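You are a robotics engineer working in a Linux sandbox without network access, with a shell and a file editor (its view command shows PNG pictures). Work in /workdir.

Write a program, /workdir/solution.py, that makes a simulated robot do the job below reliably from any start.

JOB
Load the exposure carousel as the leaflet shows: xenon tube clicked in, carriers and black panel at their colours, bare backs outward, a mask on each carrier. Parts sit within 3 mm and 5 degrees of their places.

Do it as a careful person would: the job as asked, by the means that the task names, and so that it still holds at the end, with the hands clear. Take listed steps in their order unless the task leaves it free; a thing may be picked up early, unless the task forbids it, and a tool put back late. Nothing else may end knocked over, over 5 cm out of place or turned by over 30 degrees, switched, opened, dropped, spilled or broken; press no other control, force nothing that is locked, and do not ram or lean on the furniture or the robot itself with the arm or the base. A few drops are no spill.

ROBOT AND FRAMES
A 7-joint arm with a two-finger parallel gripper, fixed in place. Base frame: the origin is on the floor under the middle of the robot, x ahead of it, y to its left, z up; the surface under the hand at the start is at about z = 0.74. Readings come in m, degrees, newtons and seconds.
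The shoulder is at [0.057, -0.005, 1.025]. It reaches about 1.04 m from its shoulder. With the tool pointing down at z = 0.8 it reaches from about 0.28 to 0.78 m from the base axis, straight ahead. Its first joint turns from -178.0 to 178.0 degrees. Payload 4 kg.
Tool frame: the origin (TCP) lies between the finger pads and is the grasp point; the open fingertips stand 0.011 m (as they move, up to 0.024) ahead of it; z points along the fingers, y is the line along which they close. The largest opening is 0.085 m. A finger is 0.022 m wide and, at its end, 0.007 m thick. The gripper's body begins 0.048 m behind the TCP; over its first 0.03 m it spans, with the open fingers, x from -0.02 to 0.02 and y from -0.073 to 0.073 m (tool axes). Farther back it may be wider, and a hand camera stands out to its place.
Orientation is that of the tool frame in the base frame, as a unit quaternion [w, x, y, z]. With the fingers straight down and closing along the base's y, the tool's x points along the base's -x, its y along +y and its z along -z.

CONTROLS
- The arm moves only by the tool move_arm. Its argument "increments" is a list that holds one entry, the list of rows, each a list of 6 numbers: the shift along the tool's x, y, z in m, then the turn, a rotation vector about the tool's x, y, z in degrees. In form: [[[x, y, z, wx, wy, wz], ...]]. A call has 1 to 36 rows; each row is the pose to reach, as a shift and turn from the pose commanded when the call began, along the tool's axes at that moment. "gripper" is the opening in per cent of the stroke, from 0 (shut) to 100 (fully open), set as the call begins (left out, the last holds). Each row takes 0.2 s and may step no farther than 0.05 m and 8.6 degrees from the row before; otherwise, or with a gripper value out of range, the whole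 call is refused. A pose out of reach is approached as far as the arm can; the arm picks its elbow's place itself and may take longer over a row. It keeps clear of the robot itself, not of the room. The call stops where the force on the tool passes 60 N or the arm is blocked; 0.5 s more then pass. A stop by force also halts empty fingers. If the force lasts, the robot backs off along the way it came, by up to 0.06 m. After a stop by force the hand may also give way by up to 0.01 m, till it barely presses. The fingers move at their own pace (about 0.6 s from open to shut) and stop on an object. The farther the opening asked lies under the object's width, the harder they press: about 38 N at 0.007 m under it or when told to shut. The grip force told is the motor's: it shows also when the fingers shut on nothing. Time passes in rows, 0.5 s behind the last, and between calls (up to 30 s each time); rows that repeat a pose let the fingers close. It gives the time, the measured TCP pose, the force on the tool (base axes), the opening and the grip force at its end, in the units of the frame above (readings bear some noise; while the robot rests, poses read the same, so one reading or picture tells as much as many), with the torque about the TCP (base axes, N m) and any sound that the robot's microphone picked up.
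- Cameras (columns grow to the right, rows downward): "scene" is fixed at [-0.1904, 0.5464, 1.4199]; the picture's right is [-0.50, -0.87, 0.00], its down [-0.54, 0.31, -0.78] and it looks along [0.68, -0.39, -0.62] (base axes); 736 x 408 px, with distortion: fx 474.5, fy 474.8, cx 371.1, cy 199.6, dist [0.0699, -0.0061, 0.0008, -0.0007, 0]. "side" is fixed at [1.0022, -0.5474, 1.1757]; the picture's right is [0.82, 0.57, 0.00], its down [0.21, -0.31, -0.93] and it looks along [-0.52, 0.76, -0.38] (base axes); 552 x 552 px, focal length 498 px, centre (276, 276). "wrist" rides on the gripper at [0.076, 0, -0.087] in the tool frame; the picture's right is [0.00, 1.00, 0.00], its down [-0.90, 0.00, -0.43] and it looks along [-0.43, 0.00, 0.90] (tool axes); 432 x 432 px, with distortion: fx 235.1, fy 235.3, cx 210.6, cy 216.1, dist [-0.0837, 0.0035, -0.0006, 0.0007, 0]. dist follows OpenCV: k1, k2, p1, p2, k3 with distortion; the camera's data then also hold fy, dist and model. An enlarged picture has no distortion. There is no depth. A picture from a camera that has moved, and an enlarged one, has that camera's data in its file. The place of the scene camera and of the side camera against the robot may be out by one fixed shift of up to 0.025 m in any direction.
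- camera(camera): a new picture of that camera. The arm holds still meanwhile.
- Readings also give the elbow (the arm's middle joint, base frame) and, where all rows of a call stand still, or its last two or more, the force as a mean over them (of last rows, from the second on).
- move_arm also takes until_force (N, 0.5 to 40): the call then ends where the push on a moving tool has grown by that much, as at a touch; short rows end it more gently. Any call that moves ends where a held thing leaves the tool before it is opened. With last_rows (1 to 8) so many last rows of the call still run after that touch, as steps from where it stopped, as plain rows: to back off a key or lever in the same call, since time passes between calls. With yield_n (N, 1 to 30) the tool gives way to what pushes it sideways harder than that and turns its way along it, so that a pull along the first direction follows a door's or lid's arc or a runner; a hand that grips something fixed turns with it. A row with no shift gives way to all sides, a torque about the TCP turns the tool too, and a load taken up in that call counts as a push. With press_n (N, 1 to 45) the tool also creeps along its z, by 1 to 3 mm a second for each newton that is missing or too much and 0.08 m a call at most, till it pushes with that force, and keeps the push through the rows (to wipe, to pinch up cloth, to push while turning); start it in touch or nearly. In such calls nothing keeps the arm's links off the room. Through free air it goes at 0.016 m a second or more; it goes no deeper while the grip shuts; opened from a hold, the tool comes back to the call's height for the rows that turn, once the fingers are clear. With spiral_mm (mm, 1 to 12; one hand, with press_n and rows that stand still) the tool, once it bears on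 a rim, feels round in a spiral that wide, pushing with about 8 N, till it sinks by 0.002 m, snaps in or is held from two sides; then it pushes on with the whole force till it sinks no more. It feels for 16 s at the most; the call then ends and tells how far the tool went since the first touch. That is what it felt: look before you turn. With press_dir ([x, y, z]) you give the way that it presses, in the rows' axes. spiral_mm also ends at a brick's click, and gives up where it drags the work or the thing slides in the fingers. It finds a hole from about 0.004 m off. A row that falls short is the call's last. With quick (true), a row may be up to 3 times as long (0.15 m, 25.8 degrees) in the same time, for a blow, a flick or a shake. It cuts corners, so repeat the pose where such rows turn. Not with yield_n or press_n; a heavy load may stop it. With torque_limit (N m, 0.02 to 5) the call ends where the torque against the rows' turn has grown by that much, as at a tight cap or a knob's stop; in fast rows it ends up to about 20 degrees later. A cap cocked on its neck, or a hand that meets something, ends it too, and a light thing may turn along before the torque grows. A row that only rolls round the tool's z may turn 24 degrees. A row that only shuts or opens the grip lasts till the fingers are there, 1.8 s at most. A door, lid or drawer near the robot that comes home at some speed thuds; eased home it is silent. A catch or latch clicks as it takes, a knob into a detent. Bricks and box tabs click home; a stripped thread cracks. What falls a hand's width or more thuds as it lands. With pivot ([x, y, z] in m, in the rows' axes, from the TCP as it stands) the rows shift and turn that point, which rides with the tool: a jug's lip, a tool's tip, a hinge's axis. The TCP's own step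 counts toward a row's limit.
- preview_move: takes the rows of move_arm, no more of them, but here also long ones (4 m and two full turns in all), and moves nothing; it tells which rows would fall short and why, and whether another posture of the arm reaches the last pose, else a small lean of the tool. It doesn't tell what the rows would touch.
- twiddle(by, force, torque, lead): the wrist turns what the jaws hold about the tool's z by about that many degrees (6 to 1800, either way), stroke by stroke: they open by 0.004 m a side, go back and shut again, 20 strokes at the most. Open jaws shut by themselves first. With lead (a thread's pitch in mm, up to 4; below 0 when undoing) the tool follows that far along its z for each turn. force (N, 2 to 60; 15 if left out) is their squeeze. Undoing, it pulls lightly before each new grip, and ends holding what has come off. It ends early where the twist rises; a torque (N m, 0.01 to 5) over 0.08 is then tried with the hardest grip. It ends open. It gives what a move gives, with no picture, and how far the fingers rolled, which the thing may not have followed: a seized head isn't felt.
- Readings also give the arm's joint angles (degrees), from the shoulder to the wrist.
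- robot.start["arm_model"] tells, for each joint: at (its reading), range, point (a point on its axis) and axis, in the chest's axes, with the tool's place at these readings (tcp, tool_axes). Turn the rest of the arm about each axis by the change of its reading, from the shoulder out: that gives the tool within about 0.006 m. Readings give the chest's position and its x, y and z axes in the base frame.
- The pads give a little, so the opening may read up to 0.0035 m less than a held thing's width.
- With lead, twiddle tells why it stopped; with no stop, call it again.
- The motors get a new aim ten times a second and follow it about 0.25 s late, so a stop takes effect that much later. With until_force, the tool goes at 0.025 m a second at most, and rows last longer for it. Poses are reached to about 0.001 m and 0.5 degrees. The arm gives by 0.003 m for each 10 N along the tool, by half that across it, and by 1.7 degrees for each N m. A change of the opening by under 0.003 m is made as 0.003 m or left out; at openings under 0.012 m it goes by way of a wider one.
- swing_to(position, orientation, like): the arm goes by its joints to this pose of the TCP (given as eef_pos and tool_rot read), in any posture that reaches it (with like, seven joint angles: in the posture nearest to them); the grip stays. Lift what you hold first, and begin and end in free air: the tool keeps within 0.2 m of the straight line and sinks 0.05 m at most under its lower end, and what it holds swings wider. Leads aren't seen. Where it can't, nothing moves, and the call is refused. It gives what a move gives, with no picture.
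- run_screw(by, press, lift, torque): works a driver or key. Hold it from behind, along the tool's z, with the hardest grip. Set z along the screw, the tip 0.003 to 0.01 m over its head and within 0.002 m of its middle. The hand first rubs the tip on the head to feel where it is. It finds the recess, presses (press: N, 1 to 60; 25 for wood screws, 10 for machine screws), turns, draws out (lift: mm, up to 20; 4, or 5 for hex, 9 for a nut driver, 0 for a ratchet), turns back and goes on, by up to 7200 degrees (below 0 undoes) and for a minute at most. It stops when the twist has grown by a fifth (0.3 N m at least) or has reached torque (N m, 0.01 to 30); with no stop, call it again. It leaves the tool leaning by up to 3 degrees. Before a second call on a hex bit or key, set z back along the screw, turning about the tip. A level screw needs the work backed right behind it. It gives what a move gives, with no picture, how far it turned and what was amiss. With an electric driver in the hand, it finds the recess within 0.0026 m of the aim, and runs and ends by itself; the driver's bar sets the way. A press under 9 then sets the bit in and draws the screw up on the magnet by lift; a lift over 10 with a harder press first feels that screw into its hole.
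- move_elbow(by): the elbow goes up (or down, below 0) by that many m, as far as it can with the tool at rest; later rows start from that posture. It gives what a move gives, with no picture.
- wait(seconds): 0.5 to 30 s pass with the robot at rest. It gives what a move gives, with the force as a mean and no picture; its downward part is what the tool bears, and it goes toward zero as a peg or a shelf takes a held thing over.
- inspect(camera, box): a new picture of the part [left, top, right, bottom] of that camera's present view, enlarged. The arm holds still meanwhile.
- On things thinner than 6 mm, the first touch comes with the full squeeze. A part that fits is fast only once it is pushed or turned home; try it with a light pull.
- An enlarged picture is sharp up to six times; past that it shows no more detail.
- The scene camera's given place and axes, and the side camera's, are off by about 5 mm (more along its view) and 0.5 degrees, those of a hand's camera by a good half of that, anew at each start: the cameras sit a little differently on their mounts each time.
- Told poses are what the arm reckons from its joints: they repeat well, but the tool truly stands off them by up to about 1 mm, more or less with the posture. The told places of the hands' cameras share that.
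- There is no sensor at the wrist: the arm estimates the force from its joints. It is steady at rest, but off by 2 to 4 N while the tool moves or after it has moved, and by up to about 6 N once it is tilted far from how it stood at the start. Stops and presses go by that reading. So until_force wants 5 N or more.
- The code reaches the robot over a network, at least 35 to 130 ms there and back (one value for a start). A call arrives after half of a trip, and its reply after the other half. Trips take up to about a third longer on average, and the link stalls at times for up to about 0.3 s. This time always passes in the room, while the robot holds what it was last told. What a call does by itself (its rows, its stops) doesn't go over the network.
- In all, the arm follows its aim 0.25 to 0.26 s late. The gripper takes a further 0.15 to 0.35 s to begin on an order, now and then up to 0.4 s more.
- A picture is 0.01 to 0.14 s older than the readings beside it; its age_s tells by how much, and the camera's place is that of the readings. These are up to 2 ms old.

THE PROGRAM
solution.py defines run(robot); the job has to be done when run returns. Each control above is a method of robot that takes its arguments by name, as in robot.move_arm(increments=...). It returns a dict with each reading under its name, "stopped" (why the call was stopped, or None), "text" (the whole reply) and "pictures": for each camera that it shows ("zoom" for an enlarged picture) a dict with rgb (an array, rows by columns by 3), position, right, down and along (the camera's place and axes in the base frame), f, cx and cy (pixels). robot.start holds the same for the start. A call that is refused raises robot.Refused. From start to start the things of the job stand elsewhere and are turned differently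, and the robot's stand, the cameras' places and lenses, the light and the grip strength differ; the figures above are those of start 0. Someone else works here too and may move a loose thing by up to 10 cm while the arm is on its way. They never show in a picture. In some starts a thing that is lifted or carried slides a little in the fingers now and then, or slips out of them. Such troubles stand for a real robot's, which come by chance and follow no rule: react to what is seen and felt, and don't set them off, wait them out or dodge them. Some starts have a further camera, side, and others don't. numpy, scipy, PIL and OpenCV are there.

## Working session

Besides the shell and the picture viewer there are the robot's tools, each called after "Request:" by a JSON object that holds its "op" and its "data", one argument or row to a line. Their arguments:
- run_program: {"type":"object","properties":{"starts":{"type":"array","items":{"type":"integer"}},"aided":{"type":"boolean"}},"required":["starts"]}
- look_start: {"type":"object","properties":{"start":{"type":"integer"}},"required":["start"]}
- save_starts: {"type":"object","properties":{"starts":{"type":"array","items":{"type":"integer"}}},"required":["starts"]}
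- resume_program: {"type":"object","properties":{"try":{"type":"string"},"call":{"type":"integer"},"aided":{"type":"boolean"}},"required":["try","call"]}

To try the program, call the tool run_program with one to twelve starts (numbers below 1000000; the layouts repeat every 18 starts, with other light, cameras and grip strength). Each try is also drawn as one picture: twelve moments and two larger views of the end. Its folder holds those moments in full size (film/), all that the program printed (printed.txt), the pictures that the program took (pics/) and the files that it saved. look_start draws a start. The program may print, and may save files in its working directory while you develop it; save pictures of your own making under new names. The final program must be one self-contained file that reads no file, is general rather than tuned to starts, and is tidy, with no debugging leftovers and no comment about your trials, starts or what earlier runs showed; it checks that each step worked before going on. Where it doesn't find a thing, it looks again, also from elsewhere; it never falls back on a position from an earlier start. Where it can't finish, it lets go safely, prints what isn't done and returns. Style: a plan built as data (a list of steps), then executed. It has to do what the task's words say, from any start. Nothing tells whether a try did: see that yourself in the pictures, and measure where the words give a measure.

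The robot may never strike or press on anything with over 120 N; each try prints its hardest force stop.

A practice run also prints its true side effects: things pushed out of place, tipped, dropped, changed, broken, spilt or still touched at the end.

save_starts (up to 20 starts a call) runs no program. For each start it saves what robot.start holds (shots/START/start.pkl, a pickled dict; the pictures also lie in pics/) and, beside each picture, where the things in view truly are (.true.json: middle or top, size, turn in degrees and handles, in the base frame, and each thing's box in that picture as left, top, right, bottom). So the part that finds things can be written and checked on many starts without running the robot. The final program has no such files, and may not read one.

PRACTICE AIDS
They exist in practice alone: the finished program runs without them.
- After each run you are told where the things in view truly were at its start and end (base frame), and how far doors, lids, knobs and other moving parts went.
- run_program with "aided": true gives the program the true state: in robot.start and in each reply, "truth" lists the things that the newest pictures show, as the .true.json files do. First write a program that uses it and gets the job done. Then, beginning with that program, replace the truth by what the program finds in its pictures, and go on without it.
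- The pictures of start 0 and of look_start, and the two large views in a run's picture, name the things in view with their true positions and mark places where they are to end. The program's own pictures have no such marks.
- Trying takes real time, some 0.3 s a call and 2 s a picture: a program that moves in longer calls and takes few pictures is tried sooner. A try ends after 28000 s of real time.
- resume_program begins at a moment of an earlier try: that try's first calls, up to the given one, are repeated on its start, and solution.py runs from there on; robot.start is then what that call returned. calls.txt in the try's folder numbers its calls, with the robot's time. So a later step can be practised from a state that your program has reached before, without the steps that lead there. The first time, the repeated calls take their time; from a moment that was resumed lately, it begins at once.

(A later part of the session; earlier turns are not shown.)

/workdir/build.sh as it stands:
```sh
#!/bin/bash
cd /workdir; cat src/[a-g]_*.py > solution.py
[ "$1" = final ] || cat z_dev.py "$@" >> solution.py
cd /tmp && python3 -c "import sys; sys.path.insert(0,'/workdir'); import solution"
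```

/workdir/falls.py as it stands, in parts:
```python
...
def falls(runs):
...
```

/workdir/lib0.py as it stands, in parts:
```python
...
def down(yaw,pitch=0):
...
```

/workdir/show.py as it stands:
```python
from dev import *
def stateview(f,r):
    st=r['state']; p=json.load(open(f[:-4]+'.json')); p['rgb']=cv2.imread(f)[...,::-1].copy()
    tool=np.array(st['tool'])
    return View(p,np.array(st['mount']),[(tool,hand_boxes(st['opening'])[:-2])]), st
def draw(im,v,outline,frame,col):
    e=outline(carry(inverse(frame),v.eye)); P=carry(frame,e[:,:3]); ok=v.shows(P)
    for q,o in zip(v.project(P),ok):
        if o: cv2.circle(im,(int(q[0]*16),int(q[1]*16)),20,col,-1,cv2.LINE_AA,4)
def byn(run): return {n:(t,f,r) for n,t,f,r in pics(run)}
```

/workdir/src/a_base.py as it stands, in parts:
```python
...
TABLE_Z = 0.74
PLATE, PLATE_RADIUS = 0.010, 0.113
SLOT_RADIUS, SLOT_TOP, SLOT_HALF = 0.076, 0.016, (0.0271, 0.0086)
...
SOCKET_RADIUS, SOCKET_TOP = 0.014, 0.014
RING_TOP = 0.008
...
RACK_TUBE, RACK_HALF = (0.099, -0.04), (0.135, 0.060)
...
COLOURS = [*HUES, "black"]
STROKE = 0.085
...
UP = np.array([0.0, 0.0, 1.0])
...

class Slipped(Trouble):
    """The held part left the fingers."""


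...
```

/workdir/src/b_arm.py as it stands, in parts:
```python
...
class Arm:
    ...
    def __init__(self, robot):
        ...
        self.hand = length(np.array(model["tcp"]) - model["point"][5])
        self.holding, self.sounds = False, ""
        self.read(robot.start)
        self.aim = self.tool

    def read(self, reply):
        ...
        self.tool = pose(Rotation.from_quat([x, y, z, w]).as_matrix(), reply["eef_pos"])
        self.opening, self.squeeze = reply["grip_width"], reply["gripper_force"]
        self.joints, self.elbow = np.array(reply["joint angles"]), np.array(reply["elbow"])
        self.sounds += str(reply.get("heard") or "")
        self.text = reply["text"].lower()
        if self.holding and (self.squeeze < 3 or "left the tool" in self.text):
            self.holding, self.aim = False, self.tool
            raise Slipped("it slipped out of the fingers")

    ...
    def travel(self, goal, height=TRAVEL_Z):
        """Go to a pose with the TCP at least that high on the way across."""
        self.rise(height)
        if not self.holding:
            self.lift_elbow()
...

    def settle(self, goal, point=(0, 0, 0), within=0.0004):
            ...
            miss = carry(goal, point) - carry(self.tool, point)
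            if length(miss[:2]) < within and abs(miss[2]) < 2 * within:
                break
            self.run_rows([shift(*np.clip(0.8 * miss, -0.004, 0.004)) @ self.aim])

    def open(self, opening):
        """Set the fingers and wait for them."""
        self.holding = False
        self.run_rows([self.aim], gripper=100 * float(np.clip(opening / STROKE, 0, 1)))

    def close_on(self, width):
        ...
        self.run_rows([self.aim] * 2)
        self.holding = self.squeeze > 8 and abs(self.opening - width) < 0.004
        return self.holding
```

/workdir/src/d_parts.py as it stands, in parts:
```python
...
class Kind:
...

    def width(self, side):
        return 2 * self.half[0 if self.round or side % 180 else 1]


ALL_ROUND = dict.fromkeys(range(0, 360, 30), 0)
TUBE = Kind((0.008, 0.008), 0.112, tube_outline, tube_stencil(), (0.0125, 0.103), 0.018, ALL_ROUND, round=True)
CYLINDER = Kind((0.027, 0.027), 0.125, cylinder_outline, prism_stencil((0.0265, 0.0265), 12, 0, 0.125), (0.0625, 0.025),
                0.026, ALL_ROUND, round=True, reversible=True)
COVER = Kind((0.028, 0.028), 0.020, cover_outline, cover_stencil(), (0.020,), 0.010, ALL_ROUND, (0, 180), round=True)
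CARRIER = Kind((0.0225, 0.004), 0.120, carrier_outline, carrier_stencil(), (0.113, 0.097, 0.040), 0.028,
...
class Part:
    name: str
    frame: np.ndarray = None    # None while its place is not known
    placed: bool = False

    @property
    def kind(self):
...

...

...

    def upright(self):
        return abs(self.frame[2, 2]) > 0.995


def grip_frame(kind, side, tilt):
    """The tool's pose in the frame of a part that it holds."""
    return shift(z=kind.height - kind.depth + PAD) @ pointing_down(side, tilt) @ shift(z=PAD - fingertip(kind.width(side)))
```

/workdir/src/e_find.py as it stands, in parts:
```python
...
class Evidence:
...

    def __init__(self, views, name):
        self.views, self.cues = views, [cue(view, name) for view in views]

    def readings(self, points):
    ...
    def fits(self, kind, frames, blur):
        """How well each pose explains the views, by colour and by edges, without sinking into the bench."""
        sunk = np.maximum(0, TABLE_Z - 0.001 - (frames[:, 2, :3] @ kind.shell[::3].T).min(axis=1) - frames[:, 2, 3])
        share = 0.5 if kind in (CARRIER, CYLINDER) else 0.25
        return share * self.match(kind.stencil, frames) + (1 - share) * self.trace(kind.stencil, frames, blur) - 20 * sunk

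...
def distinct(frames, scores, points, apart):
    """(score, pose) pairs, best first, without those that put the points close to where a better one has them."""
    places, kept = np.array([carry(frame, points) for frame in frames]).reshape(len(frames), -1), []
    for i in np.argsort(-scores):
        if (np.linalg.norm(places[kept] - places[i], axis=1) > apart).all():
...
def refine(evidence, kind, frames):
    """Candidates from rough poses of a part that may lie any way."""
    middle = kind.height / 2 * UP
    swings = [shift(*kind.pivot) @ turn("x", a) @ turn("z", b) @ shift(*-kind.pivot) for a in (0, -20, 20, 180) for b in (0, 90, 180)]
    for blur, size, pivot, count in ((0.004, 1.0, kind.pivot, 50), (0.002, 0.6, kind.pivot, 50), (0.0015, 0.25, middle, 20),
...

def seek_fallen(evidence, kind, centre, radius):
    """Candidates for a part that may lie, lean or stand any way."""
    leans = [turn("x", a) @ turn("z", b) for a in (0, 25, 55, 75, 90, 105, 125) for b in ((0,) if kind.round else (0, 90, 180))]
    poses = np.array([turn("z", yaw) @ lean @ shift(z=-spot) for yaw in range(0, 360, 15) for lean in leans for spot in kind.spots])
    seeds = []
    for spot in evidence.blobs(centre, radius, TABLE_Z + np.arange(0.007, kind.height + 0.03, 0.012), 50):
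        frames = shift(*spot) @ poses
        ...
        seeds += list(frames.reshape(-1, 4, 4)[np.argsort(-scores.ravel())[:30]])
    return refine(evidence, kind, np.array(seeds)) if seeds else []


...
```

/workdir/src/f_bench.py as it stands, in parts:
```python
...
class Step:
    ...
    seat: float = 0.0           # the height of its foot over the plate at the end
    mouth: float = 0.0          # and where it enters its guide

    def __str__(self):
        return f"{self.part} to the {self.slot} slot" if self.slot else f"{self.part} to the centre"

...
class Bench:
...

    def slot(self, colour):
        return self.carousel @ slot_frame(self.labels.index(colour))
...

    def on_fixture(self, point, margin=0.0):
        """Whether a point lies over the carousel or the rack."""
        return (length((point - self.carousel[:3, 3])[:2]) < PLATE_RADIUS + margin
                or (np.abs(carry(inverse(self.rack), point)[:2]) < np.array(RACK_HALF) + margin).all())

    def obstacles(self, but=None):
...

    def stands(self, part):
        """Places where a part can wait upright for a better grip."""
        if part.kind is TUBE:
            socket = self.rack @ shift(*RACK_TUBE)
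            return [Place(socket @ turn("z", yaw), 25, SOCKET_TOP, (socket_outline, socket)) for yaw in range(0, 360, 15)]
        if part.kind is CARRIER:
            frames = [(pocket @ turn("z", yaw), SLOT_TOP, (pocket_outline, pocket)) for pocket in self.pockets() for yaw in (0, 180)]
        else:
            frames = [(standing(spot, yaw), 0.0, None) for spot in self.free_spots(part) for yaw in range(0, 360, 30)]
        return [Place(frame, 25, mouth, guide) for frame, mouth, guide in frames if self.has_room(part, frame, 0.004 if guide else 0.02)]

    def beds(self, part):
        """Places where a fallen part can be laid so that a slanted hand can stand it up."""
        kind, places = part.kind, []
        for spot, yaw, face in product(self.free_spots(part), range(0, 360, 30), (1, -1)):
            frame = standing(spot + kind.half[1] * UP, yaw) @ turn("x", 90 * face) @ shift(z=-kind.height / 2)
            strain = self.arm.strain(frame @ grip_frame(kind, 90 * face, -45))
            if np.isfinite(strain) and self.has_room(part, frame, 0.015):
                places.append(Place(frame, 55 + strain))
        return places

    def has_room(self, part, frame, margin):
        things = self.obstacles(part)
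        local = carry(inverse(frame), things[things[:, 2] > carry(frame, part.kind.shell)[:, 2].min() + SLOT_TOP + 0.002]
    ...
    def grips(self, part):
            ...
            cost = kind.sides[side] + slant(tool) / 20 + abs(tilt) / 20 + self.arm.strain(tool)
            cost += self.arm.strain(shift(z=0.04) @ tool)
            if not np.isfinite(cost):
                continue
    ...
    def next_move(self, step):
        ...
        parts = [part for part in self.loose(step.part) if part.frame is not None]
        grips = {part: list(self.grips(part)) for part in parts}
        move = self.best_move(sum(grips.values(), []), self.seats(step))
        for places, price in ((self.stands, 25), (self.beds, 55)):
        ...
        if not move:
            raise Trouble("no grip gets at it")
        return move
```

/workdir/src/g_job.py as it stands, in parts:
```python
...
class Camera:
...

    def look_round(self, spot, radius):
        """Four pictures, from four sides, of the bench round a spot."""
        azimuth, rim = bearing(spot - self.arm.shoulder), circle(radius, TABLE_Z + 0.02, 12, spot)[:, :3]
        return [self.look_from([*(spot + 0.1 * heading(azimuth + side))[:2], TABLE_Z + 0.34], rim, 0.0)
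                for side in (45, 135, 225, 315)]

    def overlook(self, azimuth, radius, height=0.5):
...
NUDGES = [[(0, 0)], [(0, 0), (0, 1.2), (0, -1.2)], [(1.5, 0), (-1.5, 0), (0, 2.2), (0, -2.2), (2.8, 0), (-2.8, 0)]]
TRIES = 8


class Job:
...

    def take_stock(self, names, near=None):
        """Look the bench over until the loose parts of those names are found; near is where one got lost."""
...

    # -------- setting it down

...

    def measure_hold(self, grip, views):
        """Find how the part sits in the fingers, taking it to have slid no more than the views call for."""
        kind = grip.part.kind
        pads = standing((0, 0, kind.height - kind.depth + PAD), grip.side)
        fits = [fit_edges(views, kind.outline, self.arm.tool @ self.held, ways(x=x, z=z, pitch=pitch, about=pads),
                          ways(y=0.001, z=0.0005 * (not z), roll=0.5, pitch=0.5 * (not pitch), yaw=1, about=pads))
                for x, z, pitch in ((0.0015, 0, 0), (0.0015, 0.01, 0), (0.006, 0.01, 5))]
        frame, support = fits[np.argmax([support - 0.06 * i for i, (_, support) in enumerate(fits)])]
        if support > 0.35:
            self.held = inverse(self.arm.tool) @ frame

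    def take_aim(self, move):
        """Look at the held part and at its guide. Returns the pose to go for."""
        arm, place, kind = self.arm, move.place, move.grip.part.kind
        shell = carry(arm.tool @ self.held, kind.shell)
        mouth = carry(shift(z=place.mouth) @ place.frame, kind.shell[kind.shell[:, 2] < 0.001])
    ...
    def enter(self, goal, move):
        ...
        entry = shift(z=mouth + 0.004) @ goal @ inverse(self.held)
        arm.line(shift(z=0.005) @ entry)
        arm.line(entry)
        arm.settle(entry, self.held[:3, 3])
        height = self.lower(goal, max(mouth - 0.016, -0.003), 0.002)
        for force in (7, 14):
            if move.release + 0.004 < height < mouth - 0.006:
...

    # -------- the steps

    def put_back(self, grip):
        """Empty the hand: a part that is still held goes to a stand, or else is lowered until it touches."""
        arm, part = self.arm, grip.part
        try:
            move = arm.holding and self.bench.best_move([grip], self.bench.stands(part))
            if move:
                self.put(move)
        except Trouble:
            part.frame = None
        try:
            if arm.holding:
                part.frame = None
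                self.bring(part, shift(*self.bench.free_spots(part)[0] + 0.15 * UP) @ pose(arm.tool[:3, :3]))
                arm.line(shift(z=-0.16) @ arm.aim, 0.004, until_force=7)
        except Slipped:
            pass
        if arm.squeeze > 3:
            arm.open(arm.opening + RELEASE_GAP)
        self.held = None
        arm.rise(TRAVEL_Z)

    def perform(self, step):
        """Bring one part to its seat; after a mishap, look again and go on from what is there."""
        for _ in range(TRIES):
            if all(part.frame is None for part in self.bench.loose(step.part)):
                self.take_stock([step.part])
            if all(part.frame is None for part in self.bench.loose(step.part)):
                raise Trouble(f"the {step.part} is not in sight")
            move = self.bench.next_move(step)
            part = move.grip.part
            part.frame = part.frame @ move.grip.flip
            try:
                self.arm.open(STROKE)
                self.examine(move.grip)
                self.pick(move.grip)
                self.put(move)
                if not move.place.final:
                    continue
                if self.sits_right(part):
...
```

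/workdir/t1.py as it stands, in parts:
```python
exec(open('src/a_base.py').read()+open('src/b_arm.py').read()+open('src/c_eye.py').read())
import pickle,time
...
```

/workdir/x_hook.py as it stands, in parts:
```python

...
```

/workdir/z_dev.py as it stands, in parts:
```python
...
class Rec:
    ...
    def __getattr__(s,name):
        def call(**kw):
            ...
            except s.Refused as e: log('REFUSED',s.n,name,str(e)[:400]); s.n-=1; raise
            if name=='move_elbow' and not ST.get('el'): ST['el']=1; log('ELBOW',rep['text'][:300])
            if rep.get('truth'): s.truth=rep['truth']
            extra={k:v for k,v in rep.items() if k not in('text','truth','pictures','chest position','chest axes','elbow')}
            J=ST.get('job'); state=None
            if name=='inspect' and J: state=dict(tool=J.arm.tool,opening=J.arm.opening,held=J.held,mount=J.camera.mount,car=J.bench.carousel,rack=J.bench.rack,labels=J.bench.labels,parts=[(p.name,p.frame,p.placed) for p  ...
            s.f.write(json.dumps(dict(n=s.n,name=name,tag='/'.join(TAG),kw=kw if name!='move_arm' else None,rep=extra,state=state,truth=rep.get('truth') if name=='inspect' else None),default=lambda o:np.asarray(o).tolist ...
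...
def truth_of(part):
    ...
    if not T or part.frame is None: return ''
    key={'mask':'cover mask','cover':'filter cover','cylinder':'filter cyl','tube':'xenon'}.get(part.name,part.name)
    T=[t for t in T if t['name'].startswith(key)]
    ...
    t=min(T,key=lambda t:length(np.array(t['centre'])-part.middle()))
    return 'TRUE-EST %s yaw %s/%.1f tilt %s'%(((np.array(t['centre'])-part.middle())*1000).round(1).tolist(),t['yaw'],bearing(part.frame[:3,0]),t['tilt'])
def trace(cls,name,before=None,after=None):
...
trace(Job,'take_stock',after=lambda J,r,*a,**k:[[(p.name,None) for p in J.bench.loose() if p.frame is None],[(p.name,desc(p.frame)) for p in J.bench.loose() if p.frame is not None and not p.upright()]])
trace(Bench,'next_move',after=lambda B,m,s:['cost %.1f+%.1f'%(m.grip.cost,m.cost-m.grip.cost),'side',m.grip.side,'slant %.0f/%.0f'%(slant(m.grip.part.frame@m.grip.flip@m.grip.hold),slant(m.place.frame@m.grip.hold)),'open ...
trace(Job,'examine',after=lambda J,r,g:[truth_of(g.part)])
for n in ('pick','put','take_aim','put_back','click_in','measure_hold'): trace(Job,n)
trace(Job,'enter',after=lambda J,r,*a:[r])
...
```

```bash
cd /workdir && cp -r src old/src_ctx5 && python3 - <<'E'
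import re
def sub(f,a,b,n=1):
    s=open(f).read(); assert s.count(a)>=1,(f,a); assert n==0 or s.count(a)==n,(f,a,s.count(a)); open(f,'w').write(s.replace(a,b))
B='src/b_arm.py'
sub(B,'''        self.holding, self.sounds = False, ""
''','''        self.holding = 0.0      # the opening at which the fingers hold a part
        self.sounds = ""
''')
sub(B,'''        self.opening, self.squeeze = reply["grip_width"], reply["gripper_force"]
''','''        self.opening, self.squeeze, self.push = reply["grip_width"], reply["gripper_force"], reply["wrist_force"][2]
''')
sub(B,'''        if self.holding and (self.squeeze < 3 or "left the tool" in self.text):
            self.holding, self.aim = False, self.tool
''','''        if self.holding and (abs(self.opening - self.holding) > 0.004 or "left the tool" in self.text):
            self.holding, self.aim = 0.0, self.tool
''')
sub(B,'''        """Go to a pose with the TCP at least that high on the way across."""
        self.rise(height)
''','''        """Go to a pose with the TCP at least that high on the way across, and higher if the hand hangs below its fingertips."""
        height += max(0.0, *[tool[2, 3] - fingertip(0) - lowest(tool, self.opening) for tool in (self.aim, goal)])
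        self.rise(height)
''')
sub(B,'''            if length(miss[:2]) < within and abs(miss[2]) < 2 * within:
''','''            if self.push > 10 or (length(miss[:2]) < within and abs(miss[2]) < 2 * within):
''')
sub(B,'''        self.holding = False
        self.run_rows([self.aim], gripper''','''        self.holding = 0.0
        self.run_rows([self.aim], gripper''')
sub(B,'''        self.holding = self.squeeze > 8 and abs(self.opening - width) < 0.004
        return self.holding
''','''        if self.squeeze > 8 and abs(self.opening - width) < 0.004:
            self.holding = self.opening
        return self.holding > 0
''')
D='src/d_parts.py'
sub(D,'''    def width(self, side):
        return 2 * self.half[0 if self.round or side % 180 else 1]
''','''    def width(self, side):
        return 2 * self.half[0 if self.round or side % 180 else 1]

    def contour(self, eye):
        """The edges that show from eye, whichever way the part lies."""
        rows = self.stencil[self.stencil[:, 12] == 0]
        facing = [np.sum((eye - rows[:, :3]) * normals, axis=1) > 0 for normals in (rows[:, 6:9], rows[:, 9:12])]
        return rows[facing[0] != facing[1], :6]
''')
sub(D,'''    frame: np.ndarray = None    # None while its place is not known
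    placed: bool = False
''','''    frame: np.ndarray = None    # None while its place is not known
    last: np.ndarray = None     # where it was when it got lost
    placed: bool = False
''')
sub(D,'''    def upright(self):
        return abs(self.frame[2, 2]) > 0.995
''','''    def upright(self):
        return self.frame[2, 2] > 0.995

    def lose(self, spot):
        self.frame, self.last, self.placed = None, np.array([*spot[:2], TABLE_Z]), False
''')
Ef='src/e_find.py'
sub(Ef,'''    def __init__(self, views, name):
        self.views, self.cues = views, [cue(view, name) for view in views]
''','''    def __init__(self, views, name, floor=None):
        self.views, self.cues, self.floor = views, [cue(view, name) for view in views], floor
''')
sub(Ef,'''without sinking into the bench."""
        sunk = np.maximum(0, TABLE_Z - 0.001 - (frames[:, 2, :3] @ kind.shell[::3].T).min(axis=1) - frames[:, 2, 3])
''','''without sinking into the floor under it."""
        shells = kind.shell[::7] @ frames[:, :3, :3].transpose(0, 2, 1) + frames[:, None, :3, 3]
        sunk = np.maximum(0, (self.floor(shells, -0.004) - shells[..., 2]).max(axis=1) - 0.001)
''')
sub(Ef,'''def seek_fallen(evidence, kind, centre, radius):
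    """Candidates for a part that may lie, lean or stand any way."""
''','''def seek_fallen(evidence, kind, centre, radius, likely):
    """Candidates for a part that may lie, lean or stand any way; likely are poses to try in any case."""
''')
sub(Ef,'''    seeds = []
    for spot in evidence.blobs''','''    seeds = list(likely)
    for spot in evidence.blobs''')
sub(Ef,'''    return refine(evidence, kind, np.array(seeds)) if seeds else []
''','''    return seeds
''')
sub(Ef,'''    """Candidates for a part that may lie, lean or stand any way; likely are poses to try in any case."""
''','''    """Rough poses of a part that may lie, lean or stand any way."""
''')
sub(Ef,'def seek_fallen(evidence, kind, centre, radius, likely):','def seek_fallen(evidence, kind, centre, radius):')
sub(Ef,'    seeds = list(likely)\n','    seeds = []\n')
sub(Ef,'''    middle = kind.height / 2 * UP
    swings''','''    middle, frames = kind.height / 2 * UP, np.array(frames)
    swings''')
F='src/f_bench.py'
sub(F,'''    def on_fixture(self, point, margin=0.0):
        """Whether a point lies over the carousel or the rack."""
        return (length((point - self.carousel[:3, 3])[:2]) < PLATE_RADIUS + margin
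                or (np.abs(carry(inverse(self.rack), point)[:2]) < np.array(RACK_HALF) + margin).all())
''','''    def on_fixture(self, points, margin=0.0):
        """Which points lie over the carousel or the rack."""
        return ((np.abs(on_plane(points - self.carousel[:3, 3])) < PLATE_RADIUS + margin)
                | (np.abs(carry(inverse(self.rack), points)[..., :2]) < np.array(RACK_HALF) + margin).all(axis=-1))

    def floor(self, points, margin=0.0):
        return TABLE_Z + PLATE * self.on_fixture(points, margin)

    def at_rest(self, kind, frame):
        """A measured pose set flat on the floor if it nearly is so; a round part on its side gets its x axis level."""
        middle = carry(frame, kind.height / 2 * UP)
        if kind.round and abs(frame[2, 2]) < 0.95:
            frame = frame @ turn("z", bearing(frame[2]) + 90)
        axis = max(np.vstack([frame[:3, :3].T, -frame[:3, :3].T]), key=lambda axis: axis[2])
        flat = shift(*middle) @ twist(np.r_[0, 0, 0, np.cross(axis, UP)]) @ shift(*-middle) @ frame
        shell = carry(flat, kind.shell)
        gap = (shell[:, 2] - self.floor(shell, -0.004)).min()
        return shift(z=-gap) @ flat if angle_between(axis, UP) < 4 and abs(gap) < 0.004 else frame

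    def could_be(self, part, frame):
        """Whether a pose is neither that of another such part nor inside of something."""
        middle = carry(frame, part.kind.height / 2 * UP)
        others = [other for other in self.parts if other.name == part.name and other.frame is not None]
        local = carry(inverse(frame), self.obstacles(part))
        inside = (np.abs(local - part.kind.box[0].mean(axis=0)) < np.diff(part.kind.box[0], axis=0) / 2 - 0.003).all(axis=1)
        if part.kind.round:
            inside &= np.abs(np.abs(on_plane(local)) - 0.75 * part.kind.half[0]) < 0.15 * part.kind.half[0]
        return inside.sum() < 6 and all(length(other.middle() - middle) > 0.012 for other in others)

    def beat(self, first):
        """Spots from which to search the bench, the nearest to the first one first."""
        spots = lattice(0.66, 0.66, 0.23) + first
        ground = np.vstack([np.array(self.sure_ground) + 0.13 * heading(angle) for angle in range(0, 360, 45)])
        spots = spots[within(ground, spots) & (np.abs(on_plane(spots - self.arm.shoulder)) < 0.85)]
        return [first, *sorted(spots, key=lambda spot: length(spot - first))]
''')
sub(F,'''            cost += self.arm.strain(shift(z=0.04) @ tool)
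''','''            cost += max(self.arm.strain(shift(z=0.04) @ tool), self.arm.strain(tool @ shift(z=-0.04)))
''')
sub(F,'''    def stands(self, part):
        """Places where a part can wait upright for a better grip."""
        if part.kind is TUBE:
            socket = self.rack @ shift(*RACK_TUBE)
            return [Place(socket @ turn("z", yaw), 25, SOCKET_TOP, (socket_outline, socket)) for yaw in range(0, 360, 15)]
        if part.kind is CARRIER:
            frames = [(pocket @ turn("z", yaw), SLOT_TOP, (pocket_outline, pocket)) for pocket in self.pockets() for yaw in (0, 180)]
        else:
            frames = [(standing(spot, yaw), 0.0, None) for spot in self.free_spots(part) for yaw in range(0, 360, 30)]
        return [Place(frame, 25, mouth, guide) for frame, mouth, guide in frames if self.has_room(part, frame, 0.004 if guide else 0.02)]
''','''    def stands(self, part):
        """Places where a part can wait upright for a better grip."""
        if part.kind is TUBE:
            socket = self.rack @ shift(*RACK_TUBE)
            return [Place(socket @ turn("z", yaw), 25, SOCKET_TOP, (socket_outline, socket)) for yaw in range(0, 360, 15)]
        if part.kind is CARRIER:
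            frames = [(pocket @ turn("z", yaw), SLOT_TOP, (pocket_outline, pocket)) for pocket in self.pockets() for yaw in (0, 180)]
        else:
            frames = [(standing(spot, yaw), 0.0, None) for spot in self.free_spots(part) for yaw in range(0, 360, 30)]
        return [Place(frame, 25, mouth, guide) for frame, mouth, guide in frames if self.has_room(part, frame, 0.004 if guide else 0.02)]

    def niches(self, part, step):
        """Poses in its guides, at any depth, in which a lost part may have come to rest."""
        places = [place for place in self.seats(step) + self.stands(part) if place.guide]
        places = places[::24 if part.kind.round else 1]
        return [shift(z=height) @ place.frame for place in places for height in np.arange(0, place.mouth - 0.005, 0.012)]

    def at_seat(self, part, step):
        """Whether a part is known to be where the step is to put it."""
        ends = [(0, 0, 0), (0, 0, part.kind.height)] + [(0, 0.02, 0)] * (part.kind is CARRIER)
        seat = carry(self.seats(step)[0].frame, ends)
        return any(np.linalg.norm(carry(part.frame @ flip, ends) - seat, axis=1).max() < 0.004 for flip in part.kind.flips)
''')
sub(F,'''    mouth: float = 0.0          # and where it enters its guide

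''','''    mouth: float = 0.0          # and where it enters its guide
    done_with: Part = None

''')
G='src/g_job.py'
sub(G,'''    def look_round(self, spot, radius):
        """Four pictures, from four sides, of the bench round a spot."""
        azimuth, rim = bearing(spot - self.arm.shoulder), circle(radius, TABLE_Z + 0.02, 12, spot)[:, :3]
        return [self.look_from([*(spot + 0.1 * heading(azimuth + side))[:2], TABLE_Z + 0.34], rim, 0.0)
                for side in (45, 135, 225, 315)]
''','''    def look_round(self, points, margin, first, offset, height):
        """Four pictures of the points, from four sides."""
        spot = points.mean(axis=0)
        azimuth = bearing(spot - self.arm.shoulder) + first
        return [self.look_from([*(spot + offset * heading(azimuth + side))[:2], TABLE_Z + height], points, margin)
                for side in (0, 90, 180, 270)]
''')
s=open(G).read()
a=s.index('    def take_stock'); b=s.index('    # -------- setting it down')
s=s[:a]+'''    def take_stock(self):
        """Look the bench over, if need be from other places too, for the rack and the parts that stand about."""
        bench, views = self.bench, []
        azimuth = bearing(bench.carousel[:3, 3] - self.arm.shoulder)
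        for survey in SURVEYS:
            views += [self.camera.overlook(azimuth + offset, radius) for offset, radius in survey]
            if bench.rack is not None or self.find_rack(views):
                for name in ("cylinder", "cover", "mask"):
                    self.find_standing(name, views)
            if all(part.frame is not None for part in bench.parts):
                return
        if bench.rack is None:
            raise Trouble("the rack is not in sight")

    def find_standing(self, name, views):
        bench, kind = self.bench, KINDS[name]
        for score, frame in seek_standing(Evidence(views, name), kind, bench.carousel[:3, 3], 0.55, TABLE_Z):
            middle = carry(frame, kind.height / 2 * UP)
            taken = any(length(middle - part.middle()) < 0.025 for part in bench.parts if part.frame is not None)
            if bench.lost(name) and score > (0.35 if kind is CYLINDER else 0.5) and not (taken or bench.on_fixture(middle, 0.005)):
                bench.lost(name)[0].frame = frame
                bench.sure_ground.append(middle)

    def candidates(self, part, views, seeds):
        """Scores and poses for a lost part, best first; what has led nowhere before counts less."""
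        bench, found = self.bench, []
        for score, frame in refine(Evidence(views, part.name, bench.floor), part.kind, seeds):
            middle = carry(frame, part.kind.height / 2 * UP)
            if bench.could_be(part, frame):
                letdowns = sum(name == part.name and length(place - middle) < 0.02 for name, place in self.dismissed)
                found.append((score - 0.04 * letdowns, frame))
        return sorted(found, key=lambda candidate: -candidate[0])

    def search(self, part, step):
        """Look for a lost part: first round where it was last, then farther and farther off."""
        bench, kind, best = self.bench, part.kind, (0.42, None)
        for spot in bench.beat(part.last if part.last is not None else bench.carousel[:3, 3] - PLATE * UP):
            views = self.camera.look_round(circle(SEARCH_RADIUS, TABLE_Z + 0.02, 12, spot)[:, :3], 0.0, 45, 0.10, 0.34)
            seeds = seek_fallen(Evidence(views, part.name, bench.floor), kind, spot, SEARCH_RADIUS)
            found = self.candidates(part, views, seeds + bench.niches(part, step))
            leads = distinct([frame for _, frame in found], np.array([score for score, _ in found]), kind.height / 2 * UP, 0.05)
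            for _, lead in [lead for lead in leads[:3] if lead[0] > 0.42]:
                close = self.camera.look_round(carry(lead, kind.shell), 0.025, 0, 0.13, 0.28)
                near = [frame for _, frame in found if length(frame[:3, 3] - lead[:3, 3]) < 0.07]
                best = max([best] + self.candidates(part, close + views[::2], near * 3)[:1], key=lambda candidate: candidate[0])
                if best[0] > 0.56:
                    break
            if best[0] > 0.56:
                break
        if best[1] is not None:
            part.frame = bench.at_rest(kind, best[1])

    # -------- taking a part

    def approach(self, grip, height):
        """The grip's pose drawn back along the fingers until the hand is that high over the part."""
        tool = grip.part.frame @ grip.hold
        return tool @ shift(z=(grip.part.shell()[:, 2].max() + height - lowest(tool, grip.width)) / tool[2, 2])

    def examine(self, grip):
        """Measure the part from close by, with the hand already turned for the grip."""
        arm, part, kind = self.arm, grip.part, grip.part.kind
        level, views = inverse(part.frame) @ shift(*part.middle()), []
        if part.upright():
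            outline, search = kind.outline, ways(0.009, 0.009, yaw=23 if kind is COVER else 0 if kind.round else 10)
        else:
            outline, search = kind.contour, ways(0.005, 0.005, yaw=4, about=level)
        for over in (True, False):
            tool, shell = self.approach(grip, 0.018), part.shell()
            if over:
                tool = shift(*0.7 * (part.middle() - carry(tool, CAMERA_AT))[:2]) @ tool
            arm.travel(arm.raised(tool, TRAVEL_Z if over else 0))
            views.append(self.camera.look(shell[shell[:, 2] > shell[:, 2].max() - 0.04], 0.015 if over else 0.008))
            frame, support = fit_edges(views, outline, part.frame, search, ways(z=0.0005, about=level))
            if support > 0.3:
                part.frame = frame
        if min(support, fit_edges(views[1:], outline, part.frame, ways(0.002, 0.002, about=level))[1]) <= 0.3:
            raise Astray("it is not where it was seen")

    def pick(self, grip):
        arm, tool, above = self.arm, grip.part.frame @ grip.hold, self.approach(grip, 0.004)
        arm.open(grip.opening)
        arm.line(above)
        arm.settle(above)
        if not arm.line(tool, 0.005, until_force=8) and arm.tool[2, 3] > tool[2, 3] + 0.003:
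            arm.line(above)
            raise Astray("something is in the way of the fingers")
        arm.settle(tool)
        if not arm.close_on(grip.width):
            arm.open(grip.opening)
            arm.line(above)
            raise Astray("the fingers did not close on it")
        self.held, arm.sounds = inverse(grip.hold), ""

'''+s[b:]
a=s.index('    def measure_hold'); b=s.index('    def take_aim')
s=s[:a]+'''    def measure_hold(self, grip, views):
        """Find how the part sits in the fingers, taking it to have slid no more than the views call for."""
        kind, fits = grip.part.kind, []
        pads, quarter = standing((0, 0, kind.height - kind.depth + PAD), grip.side), kind.depth / 4
        for doubt, drop, x, z, pitch in ((0.0, 0, 0.0015, 0, 0), (0.06, 0, 0.0015, 0.01, 0), (0.08, 3 * quarter, 0.0015, quarter, 0),
                                         (0.12, 0, 0.006, 0.01, 5), (0.14, 3 * quarter, 0.006, quarter, 5)):
            frame, support = fit_edges(views, kind.outline, self.arm.tool @ self.held @ shift(z=-drop),
                                       ways(x=x, z=z, pitch=pitch, about=pads),
                                       ways(y=0.001, z=0.0005 * (not z), roll=0.5, pitch=0.5 * (not pitch), yaw=1, about=pads))
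            fits.append((support - doubt, frame))
        support, frame = max(fits, key=lambda fit: fit[0])
        if support > 0.35:
            self.held = inverse(self.arm.tool) @ frame

'''+s[b:]
s=s.replace('''        arm.line(shift(z=0.005) @ entry)
        arm.line(entry)
        arm.settle(entry, self.held[:3, 3])
        height = self.lower(goal, max(mouth - 0.016, -0.003), 0.002)
''','''        if not (arm.line(shift(z=0.005) @ entry, 0.005, until_force=8) and arm.line(entry, 0.005, until_force=8)):
            arm.line(shift(z=0.005) @ arm.aim)
            return False
        arm.settle(entry, self.held[:3, 3])
        height = self.lower(goal, max(mouth - 0.016, -0.003), 0.002)
''')
a=s.index('    # -------- the steps')
s=s[:a]+'''    # -------- the steps

    def put_back(self, grip):
        """Empty the hand: a part that is still held goes to a stand, or else is lowered until it touches."""
        arm, part = self.arm, grip.part
        try:
            move = arm.holding and self.bench.best_move([grip], self.bench.stands(part))
            if move:
                self.put(move)
        except Trouble:
            part.lose(arm.tool[:3, 3])
        try:
            if arm.holding:
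                spot = self.bench.free_spots(part)[0]
                part.lose(spot)
                self.bring(part, shift(*spot + 0.15 * UP) @ pose(arm.tool[:3, :3]))
                arm.line(shift(z=-0.16) @ arm.aim, 0.004, until_force=7)
        except Trouble:
            part.lose(arm.tool[:3, 3])
        if arm.holding or arm.squeeze > 3:
            arm.open(arm.opening + RELEASE_GAP)
        self.held = None
        arm.rise(TRAVEL_Z)

    def make(self, move):
        """Make one move. After a mishap the hand is emptied, and the part counts as lost unless it was put down."""
        part = move.grip.part
        part.frame = part.frame @ move.grip.flip
        try:
            self.arm.open(STROKE)
            self.examine(move.grip)
            self.pick(move.grip)
            self.put(move)
            if move.place.final and not self.sits_right(part):
                raise Astray("it is not at its seat")
            return move.place.final
        except Trouble as trouble:
            print(f"The {part.name}: {trouble}; looking again.")
            if isinstance(trouble, Astray):
                self.dismissed.append((part.name, part.middle()))
                part.lose(part.middle())
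            elif isinstance(trouble, Slipped):
                part.lose(self.arm.tool[:3, 3])
            self.put_back(move.grip)
            return False

    def perform(self, step):
        """Bring one part to its seat; after a mishap, look again and go on from what is there."""
        bench = self.bench
        for _ in range(TRIES):
            for part in bench.lost(step.part):
                self.search(part, step)
                if part.frame is not None and part.kind is not TUBE and bench.at_seat(part, step):
                    part.placed, step.done_with = True, part
                    return
            move = bench.next_move(step)
            if self.make(move):
                move.grip.part.placed, step.done_with = True, move.grip.part
                return
        raise Trouble("too many tries")

    def execute(self, plan):
        """Work through the open steps. One that fails gets another go after the others of its kind."""
        queue, stuck = [step for step in plan if not step.done_with], 0
        while queue:
            step = queue.pop(0)
            try:
                self.perform(step)
                stuck = 0
            except Trouble:
                peers = sum(KINDS[other.part] is KINDS[step.part] for other in queue)
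                stuck += 1
                if stuck > peers:
                    raise
                queue.insert(peers, step)

    def review(self, plan):
        """Check the topmost parts once more, and open the steps again that have come undone."""
        for step in plan:
            if step.part in ("cover", "black", "mask") and not self.sits_right(step.done_with):
                step.done_with.lose(step.done_with.middle())
                step.done_with = None


def make_plan(bench):
    """The leaflet's steps; the slots are filled from the far side toward the rack, which keeps the way clear."""
    def nearness(colour):
        return -length(bench.slot(colour)[:3, 3] - bench.rack[:3, 3])

    return [Step("tube", mouth=SOCKET_TOP),
            Step("cylinder", mouth=RING_TOP),
            Step("cover", seat=CYLINDER.height - COVER.height / 2, mouth=CYLINDER.height),
            *[Step(colour, colour, mouth=SLOT_TOP) for colour in sorted(COLOURS, key=nearness)],
            *[Step("mask", colour, seat=SLOT_TOP, mouth=CARRIER.height) for colour in HUES]]


def run(robot):
    job, plan = Job(robot), []
    try:
        job.find_carousel()
        job.take_stock()
        plan = make_plan(job.bench)
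        job.execute(plan)
        job.review(plan)
        job.execute(plan)
        print("The carousel is loaded.")
    except (Trouble, robot.Refused) as trouble:
        left = "; ".join(str(step) for step in plan if not step.done_with)
        print(f"Stopped: {trouble}. Not done: {left or 'the loading'}.")
    job.arm.rise(TRAVEL_Z + 0.08)
'''
s=s.replace("TRIES = 8\n","SEARCH_RADIUS = 0.18\nTRIES = 10\n")
open(G,'w').write(s)
sub('src/a_base.py','''class Slipped(Trouble):''','''class Astray(Trouble):
    """A part is not where it was taken to be."""


class Slipped(Trouble):''')
sub(F,'''    def slot(self, colour):''','''    def lost(self, name):
        return [part for part in self.loose(name) if part.frame is None]

    def slot(self, colour):''')
sub(F,'''        grips = {part: list(self.grips(part)) for part in parts}
''','''        if not parts:
            raise Trouble(f"the {step.part} is not in sight")
        grips = {part: list(self.grips(part)) for part in parts}
''')
sub(F,'raise Trouble("no grip gets at it")','raise Trouble(f"no grip gets at the {step.part}")')
sub(Ef,'''    places, kept = np.array([carry(frame, points) for frame in frames]).reshape(len(frames), -1), []
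''','''    places, kept = np.array([carry(frame, points).ravel() for frame in frames]), []
''')
E
cat t18.py; cat falls.py; cat x_data.py | head -60
```

```text
from falls import *
which=sys.argv[1].split(','); F=falls(sorted(glob.glob(sys.argv[2] if len(sys.argv)>2 else 'runs/010_*')))
for i,f in enumerate(F):
    t=f['true']
    if not t or t['centre'][2]<.7 or not (f['name'] in which or 'carrier' in which and f['name'] in HUES): continue
    V=[stateview(fn,r)[0] for n,fn,r in f['g']]; k=KINDS[f['name']]; t0=time.time()
    nv=sum(v.shows(np.array([t['centre']]),20)[0] for v in V)
    if nv<2: continue
    C=seek_fallen(Evidence(V,f['name']),k,f['spot'],0.18)
    kn=[carry(np.array(q[1]),(0,0,KINDS[q[0]].height/2)) for q in f['state']['parts'] if q[1] is not None]+[np.array(o['true']['centre']) for o in F[:i] if o['run']==f['run'] and o['true']]
    C=[(s,c) for s,c in C if all(length(carry(c,(0,0,k.height/2))-q)>0.015 for q in kn)]
    d=[length(carry(c,(0,0,k.height/2))-t['centre']) for s,c in C]
    C=distinct([c for s,c in C],np.array([s for s,c in C]),[(0,0,k.height/2)],0.015) if C else C; d=[length(carry(c,(0,0,k.height/2))-t['centre']) for s,c in C]
    j=int(np.argmin(d)) if d else -1
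    tl=angle_between(C[j][1][:3,2],UP) if C else 0
    print(i,f['name'][:3],'v%d'%nv,'t%d/%.0f'%(t['tilt'],tl),'rank',j,'d%.0f'%(d[j]*1000) if d else '',[round(float(s),2) for s,c in C[:max(2,min(j+1,4))]],'%.0fs'%(time.time()-t0),flush=True,end='; ')
from show import *
KEY={'mask':'cover mask','cover':'filter cover','cylinder':'filter cyl','tube':'xenon'}
def falls(runs):
    out=[]
    for d in runs:
        groups={}
        for n,t,f,r in pics(d):
            if 'fallen:' in t: groups.setdefault(t,[]).append((n,f,r))
        for t,g in groups.items():
            _,name,*p=t.split(':'); p=np.array(p,float); T=[x for n,f,r in g for x in (r['truth'] or []) if x['name'].startswith(KEY.get(name,name))]
            st=g[0][2]['state']
            if name=='mask':
                known=[np.array(q[1])[:3,3] for q in st['parts'] if q[0]=='mask' and q[1] is not None]
                known=[k+[0,0,.019] for k in known]+[np.array(o['true']['centre']) for o in out if o['run']==d and o['name']=='mask' and o['true']]
                T=[x for x in T if all(length(np.array(x['centre'])-k)>0.012 for k in known)]
            out.append(dict(run=d,name=name,spot=p,g=g,true=min(T,key=lambda x:length(x['centre'][:2]-p[:2])) if T else None,state=st))
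    return out
if __name__=='__main__':
    F=falls(sorted(glob.glob('runs/010_*')))
    for kind in ('tube','cylinder','cover','carrier','mask'):
        L=[f for f in F if f['name']==kind or kind=='carrier' and f['name'] in COLOURS]
        print(kind)
        for f in sorted(L,key=lambda f:f['spot'][2]):
            t=f['true']; print('  %s h%3.0f'%(f['run'][-2:],1000*(f['spot'][2]-.74)), 'lost' if not t else 'd%3.0f t%d z%d'%(1000*length(t['centre'][:2]-f['spot'][:2]),t['tilt'],1000*(t['centre'][2]-.74)),end=';')
        print()

def _run(robot):
    J=Job(robot); J.find_carousel(); J.take_stock(KINDS); B=J.bench
    rng=np.random.default_rng(int(abs(B.carousel[0,3])*1e6))
    for step in make_plan(B):
        try:
            m=B.next_move(step); p=m.grip.part; p.frame=p.frame@m.grip.flip
            J.arm.open(STROKE); J.examine(m.grip); J.pick(m.grip)
            DROP['at']=rng.uniform(0.06,0.33)
            J.bring(p,shift(z=m.place.mouth+0.025)@m.place.frame@inverse(J.held))
            DROP['at']=None; J.arm.open(m.grip.opening); raise Slipped('x')
        except Slipped:
            DROP['at']=None; spot=J.arm.tool[:3,3].copy(); J.held=None; p.frame=None; p.placed=True
            J.arm.open(STROKE); TAG.append('fallen:%s:%.4f:%.4f:%.4f'%(step.part,*spot)); J.camera.look_round(spot,0.14); TAG.pop()
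        except Trouble as e:
            log('skip',step,e); J.arm.rise(TRAVEL_Z)
    TAG.append('last'); az=bearing(B.carousel[:3,3]-J.arm.shoulder)
    for o,r in SURVEYS[0]: J.camera.overlook(az+o,r)
```

```bash
cd /workdir && cat >> show.py <<'E'
class _R: pass
def jobfrom(st,s=0):
    r=_R(); r.start=load(s); J=Job(r); B=J.bench
    B.carousel,B.rack,B.labels=np.array(st['car']),np.array(st['rack']),st['labels']; J.camera.mount=np.array(st['mount'])
    for p,(n,f,pl) in zip(B.parts,st['parts']): p.frame=None if f is None else np.array(f); p.placed=pl
    B.sure_ground=[np.array(g) for g in st['ground']] if 'ground' in st else [*carry(B.rack,lattice(*RACK_HALF,1)),B.carousel[:3,3]]+[p.middle() for p in B.parts if p.frame is not None]
    return J
E
cat > t18.py <<'E'
from falls import *
which=sys.argv[1].split(','); F=falls(sorted(glob.glob(sys.argv[2] if len(sys.argv)>2 else 'runs/010_*')))
for i,f in enumerate(F):
    t=f['true']
    if not t or t['centre'][2]<.7 or not (f['name'] in which or 'carrier' in which and f['name'] in HUES): continue
    V=[stateview(fn,r)[0] for n,fn,r in f['g']]; k=KINDS[f['name']]; t0=time.time()
    nv=sum(v.shows(np.array([t['centre']]),20)[0] for v in V)
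    if nv<2: continue
    J=jobfrom(f['state']); B=J.bench; part=[p for p in B.parts if p.name==f['name'] and p.frame is None][0]
    C=J.candidates(part,V,seek_fallen(Evidence(V,f['name'],B.floor),k,f['spot'],0.18))
    kn=[np.array(o['true']['centre']) for o in F[:i] if o['run']==f['run'] and o['true']]
    C=[(s,c) for s,c in C if all(length(carry(c,(0,0,k.height/2))-q)>0.015 for q in kn)]
    C=distinct([c for s,c in C],np.array([s for s,c in C]),[(0,0,k.height/2)],0.015) if C else C; d=[length(carry(c,(0,0,k.height/2))-t['centre']) for s,c in C]
    j=int(np.argmin(d)) if d else -1
    tl=angle_between(C[j][1][:3,2],UP) if C else 0
    print(i,f['name'][:3],'v%d'%nv,'t%d/%.0f'%(t['tilt'],tl),'r%d'%j,'d%.0f'%(d[j]*1000) if d else '',*['%.0f'%(100*s) for s,c in C[:max(2,min(j+1,4))]],'%.0fs'%(time.time()-t0),flush=True,end='; ')
E
export OMP_NUM_THREADS=1; (timeout 570 python3 t18.py carrier,black > o1.txt 2>&1 &) ; timeout 570 python3 t18.py tube,cylinder,cover,mask > o2.txt 2>&1; sleep 5; cat o1.txt; echo; echo; cat o2.txt
```

```text
3 blu v4 t0/1 r2 d2 72 71 68 2s; 4 yel v4 t90/91 r0 d2 84 75 2s; 5 bla v4 t0/1 r0 d5 66 62 4s; 6 red v4 t90/87 r0 d43 56 56 2s; 7 ora v4 t12/11 r0 d3 84 75 2s; 8 pur v4 t0/1 r3 d2 70 69 69 68 2s; 9 gre v4 t18/19 r0 d3 71 69 2s; 17 blu v4 t0/0 r0 d1 70 65 1s; 18 yel v2 t95/96 r0 d0 79 72 2s; 19 pur v4 t89/92 r0 d1 83 71 2s; 20 bla v4 t90/90 r0 d2 75 60 4s; 21 red v4 t0/1 r0 d2 80 69 2s; 22 ora v4 t0/1 r0 d1 83 71 1s; 23 gre v4 t8/7 r0 d3 75 69 2s; 33 blu v4 t0/0 r0 d2 70 66 2s; 34 yel v4 t0/1 r0 d1 84 69 2s; 35 pur v4 t8/9 r0 d3 70 68 1s; 36 bla v4 t62/62 r0 d2 68 67 3s; 37 red v4 t0/1 r0 d2 81 67 2s; 38 ora v4 t0/0 r0 d1 84 68 2s; 39 gre v4 t0/6 r0 d5 76 70 2s; 47 blu v4 t6/7 r0 d1 77 71 2s; 48 yel v4 t0/1 r0 d1 83 64 2s; 49 bla v4 t90/160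 r0 d85 63 60 5s; 50 pur v4 t0/1 r5 d1 72 71 70 69 2s; 51 red v4 t0/2 r0 d0 79 70 2s; 52 ora v4 t0/0 r0 d1 81 68 2s; 53 gre v4 t90/90 r0 d1 89 73 2s; 62 blu v4 t90/90 r0 d1 88 67 2s; 63 pur v4 t91/92 r0 d1 90 75 2s; 64 yel v4 t8/7 r0 d1 82 69 2s; 65 red v4 t90/90 r0 d1 88 70 2s; 66 ora v4 t84/83 r0 d2 88 76 2s; 67 bla v4 t0/0 r0 d1 71 63 3s; 68 gre v4 t90/90 r0 d2 87 73 2s; 78 blu v4 t111/112 r0 d1 85 62 1s; 79 yel v3 t90/93 r0 d5 85 56 1s; 81 bla v4 t0/1 r0 d1 62 56 3s; 82 red v4 t90/93 r0 d2 87 75 2s; 83 ora v4 t72/72 r0 d0 89 59 2s; 

0 tub v4 t0/0 r0 d2 60 51 6s; 1 cyl v4 t90/90 r0 d2 63 37 7s; 2 cov v4 t180/178 r0 d3 60 45 3s; 10 mas v4 t0/2 r0 d1 72 4s; 11 mas v4 t90/89 r0 d57 76 4s; 12 mas v4 t90/89 r0 d1 80 77 4s; 13 mas v4 t90/88 r0 d1 78 74 4s; 15 tub v4 t24/23 r0 d1 77 41 5s; 24 mas v4 t90/90 r0 d1 78 4s; 25 mas v4 t90/87 r0 d1 64 4s; 26 mas v4 t180/1 r0 d1 75 4s; 27 mas v4 t0/178 r0 d1 76 56 4s; 29 mas v4 t90/87 r0 d0 78 4s; 30 tub v4 t0/0 r0 d3 62 55 5s; 32 cov v4 t0/4 r0 d3 90 39 2s; 40 mas v4 t90/83 r1 d3 65 59 4s; 41 mas v4 t125/123 r1 d2 75 75 4s; 42 mas v4 t90/94 r0 d1 77 70 4s; 43 mas v4 t0/178 r0 d3 69 3s; 44 tub v4 t72/73 r0 d1 74 49 5s; 45 cyl v4 t0/180 r0 d1 71 46 6s; 46 cov v4 t0/3 r0 d2 84 31 3s; 55 mas v4 t90/88 r0 d1 71 4s; 56 mas v4 t0/1 r0 d1 76 3s; 57 mas v4 t90/92 r0 d1 77 51 4s; 58 mas v4 t90/1 r0 d48 73 3s; 59 tub v4 t0/0 r0 d1 67 52 5s; 61 cov v4 t0/5 r0 d1 88 36 3s; 69 mas v4 t90/90 r0 d2 77 4s; 70 mas v4 t75/103 r0 d2 78 48 4s; 71 mas v4 t90/85 r0 d281 65 60 4s; 72 mas v4 t90/88 r0 d1 80 51 4s; 73 mas v4 t90/89 r0 d2 71 4s; 74 mas v4 t94/91 r0 d1 74 58 4s; 75 tub v4 t0/0 r0 d1 59 51 6s; 76 cyl v4 t84/97 r0 d1 68 36 7s; 77 cov v4 t0/2 r0 d1 82 44 3s; 85 mas v4 t90/90 r0 d1 78 4s; 86 mas v4 t90/0 r-1  4s; 89 mas v4 t90/90 r0 d1 78 51 4s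; 
```

```bash
cd /workdir && python3 - <<'E'
def sub(f,a,b,n=1):
    s=open(f).read(); assert s.count(a)==n,(f,a,s.count(a)); open(f,'w').write(s.replace(a,b))
Z='z_dev.py'
sub(Z,"labels=J.bench.labels,","labels=J.bench.labels,ground=J.bench.sure_ground,")
sub(Z,"            if name=='move_elbow' and not ST.get('el'): ST['el']=1; log('ELBOW',rep['text'][:300])\n","")
sub(Z,"    key={'mask'","    key={'mask'")
sub(Z,"bearing(part.frame[:3,0]),t['tilt'])","bearing(part.frame[:3,0]),'%s/%.0f'%(t['tilt'],angle_between(part.frame[:3,2],UP)))")
sub(Z,"for n in ('pick',","""trace(Job,'search',after=lambda J,r,p,s:[p.name,desc(p.frame),truth_of(p)])
trace(Job,'candidates',after=lambda J,r,p,v,s:[len(v),[(round(float(a),2),[int(x) for x in 1000*carry(f,p.kind.height/2*UP)],int(angle_between(f[:3,2],UP))) for a,f in r[:3]]])
trace(Job,'review')
for n in ('pick',""")
sub(Z,"'slant %.0f/%.0f'","'tilt %.0f'%slant(m.grip.hold),'slant %.0f/%.0f'")
E
cat > x_drops.py <<'E'

CHANCE={'tube':0.6,'cylinder':0.5,'cover':0.5,'mask':0.5}
_pick=Job.pick
def _p(self,grip):
    DROP['at']=None; _pick(self,grip)
    if 'rng' not in ST: ST['rng']=np.random.default_rng(int(abs(self.bench.carousel[0,3])*1e6))
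    if not getattr(grip.part,'dropped',0) and ST['rng'].random()<CHANCE.get(grip.part.name,0.6): DROP['at']=ST['rng'].uniform(0.04,0.26)
    grip.part.dropped=1
Job.pick=_p
_aim=Job.take_aim
def _a(self,m): DROP['at']=None; return _aim(self,m)
Job.take_aim=_a
_beat=Bench.beat
Bench.beat=lambda self,f:_beat(self,f)[:3]
_ex=Job.execute
def _e(self,plan):
    while True:
        try: return _ex(self,plan)
        except Trouble as e:
            bad=next(s for s in plan if not s.done_with); log('GIVE UP',bad,e); print('GIVE UP',bad,e)
            plan[:]=[s for s in plan if s is not bad and not (s.part=='mask' and s.slot==bad.part) and not (s.part=='cover' and bad.part=='cylinder')]
Job.execute=_e
E
./build.sh x_hook.py x_drops.py
```

```text
(no output)
```

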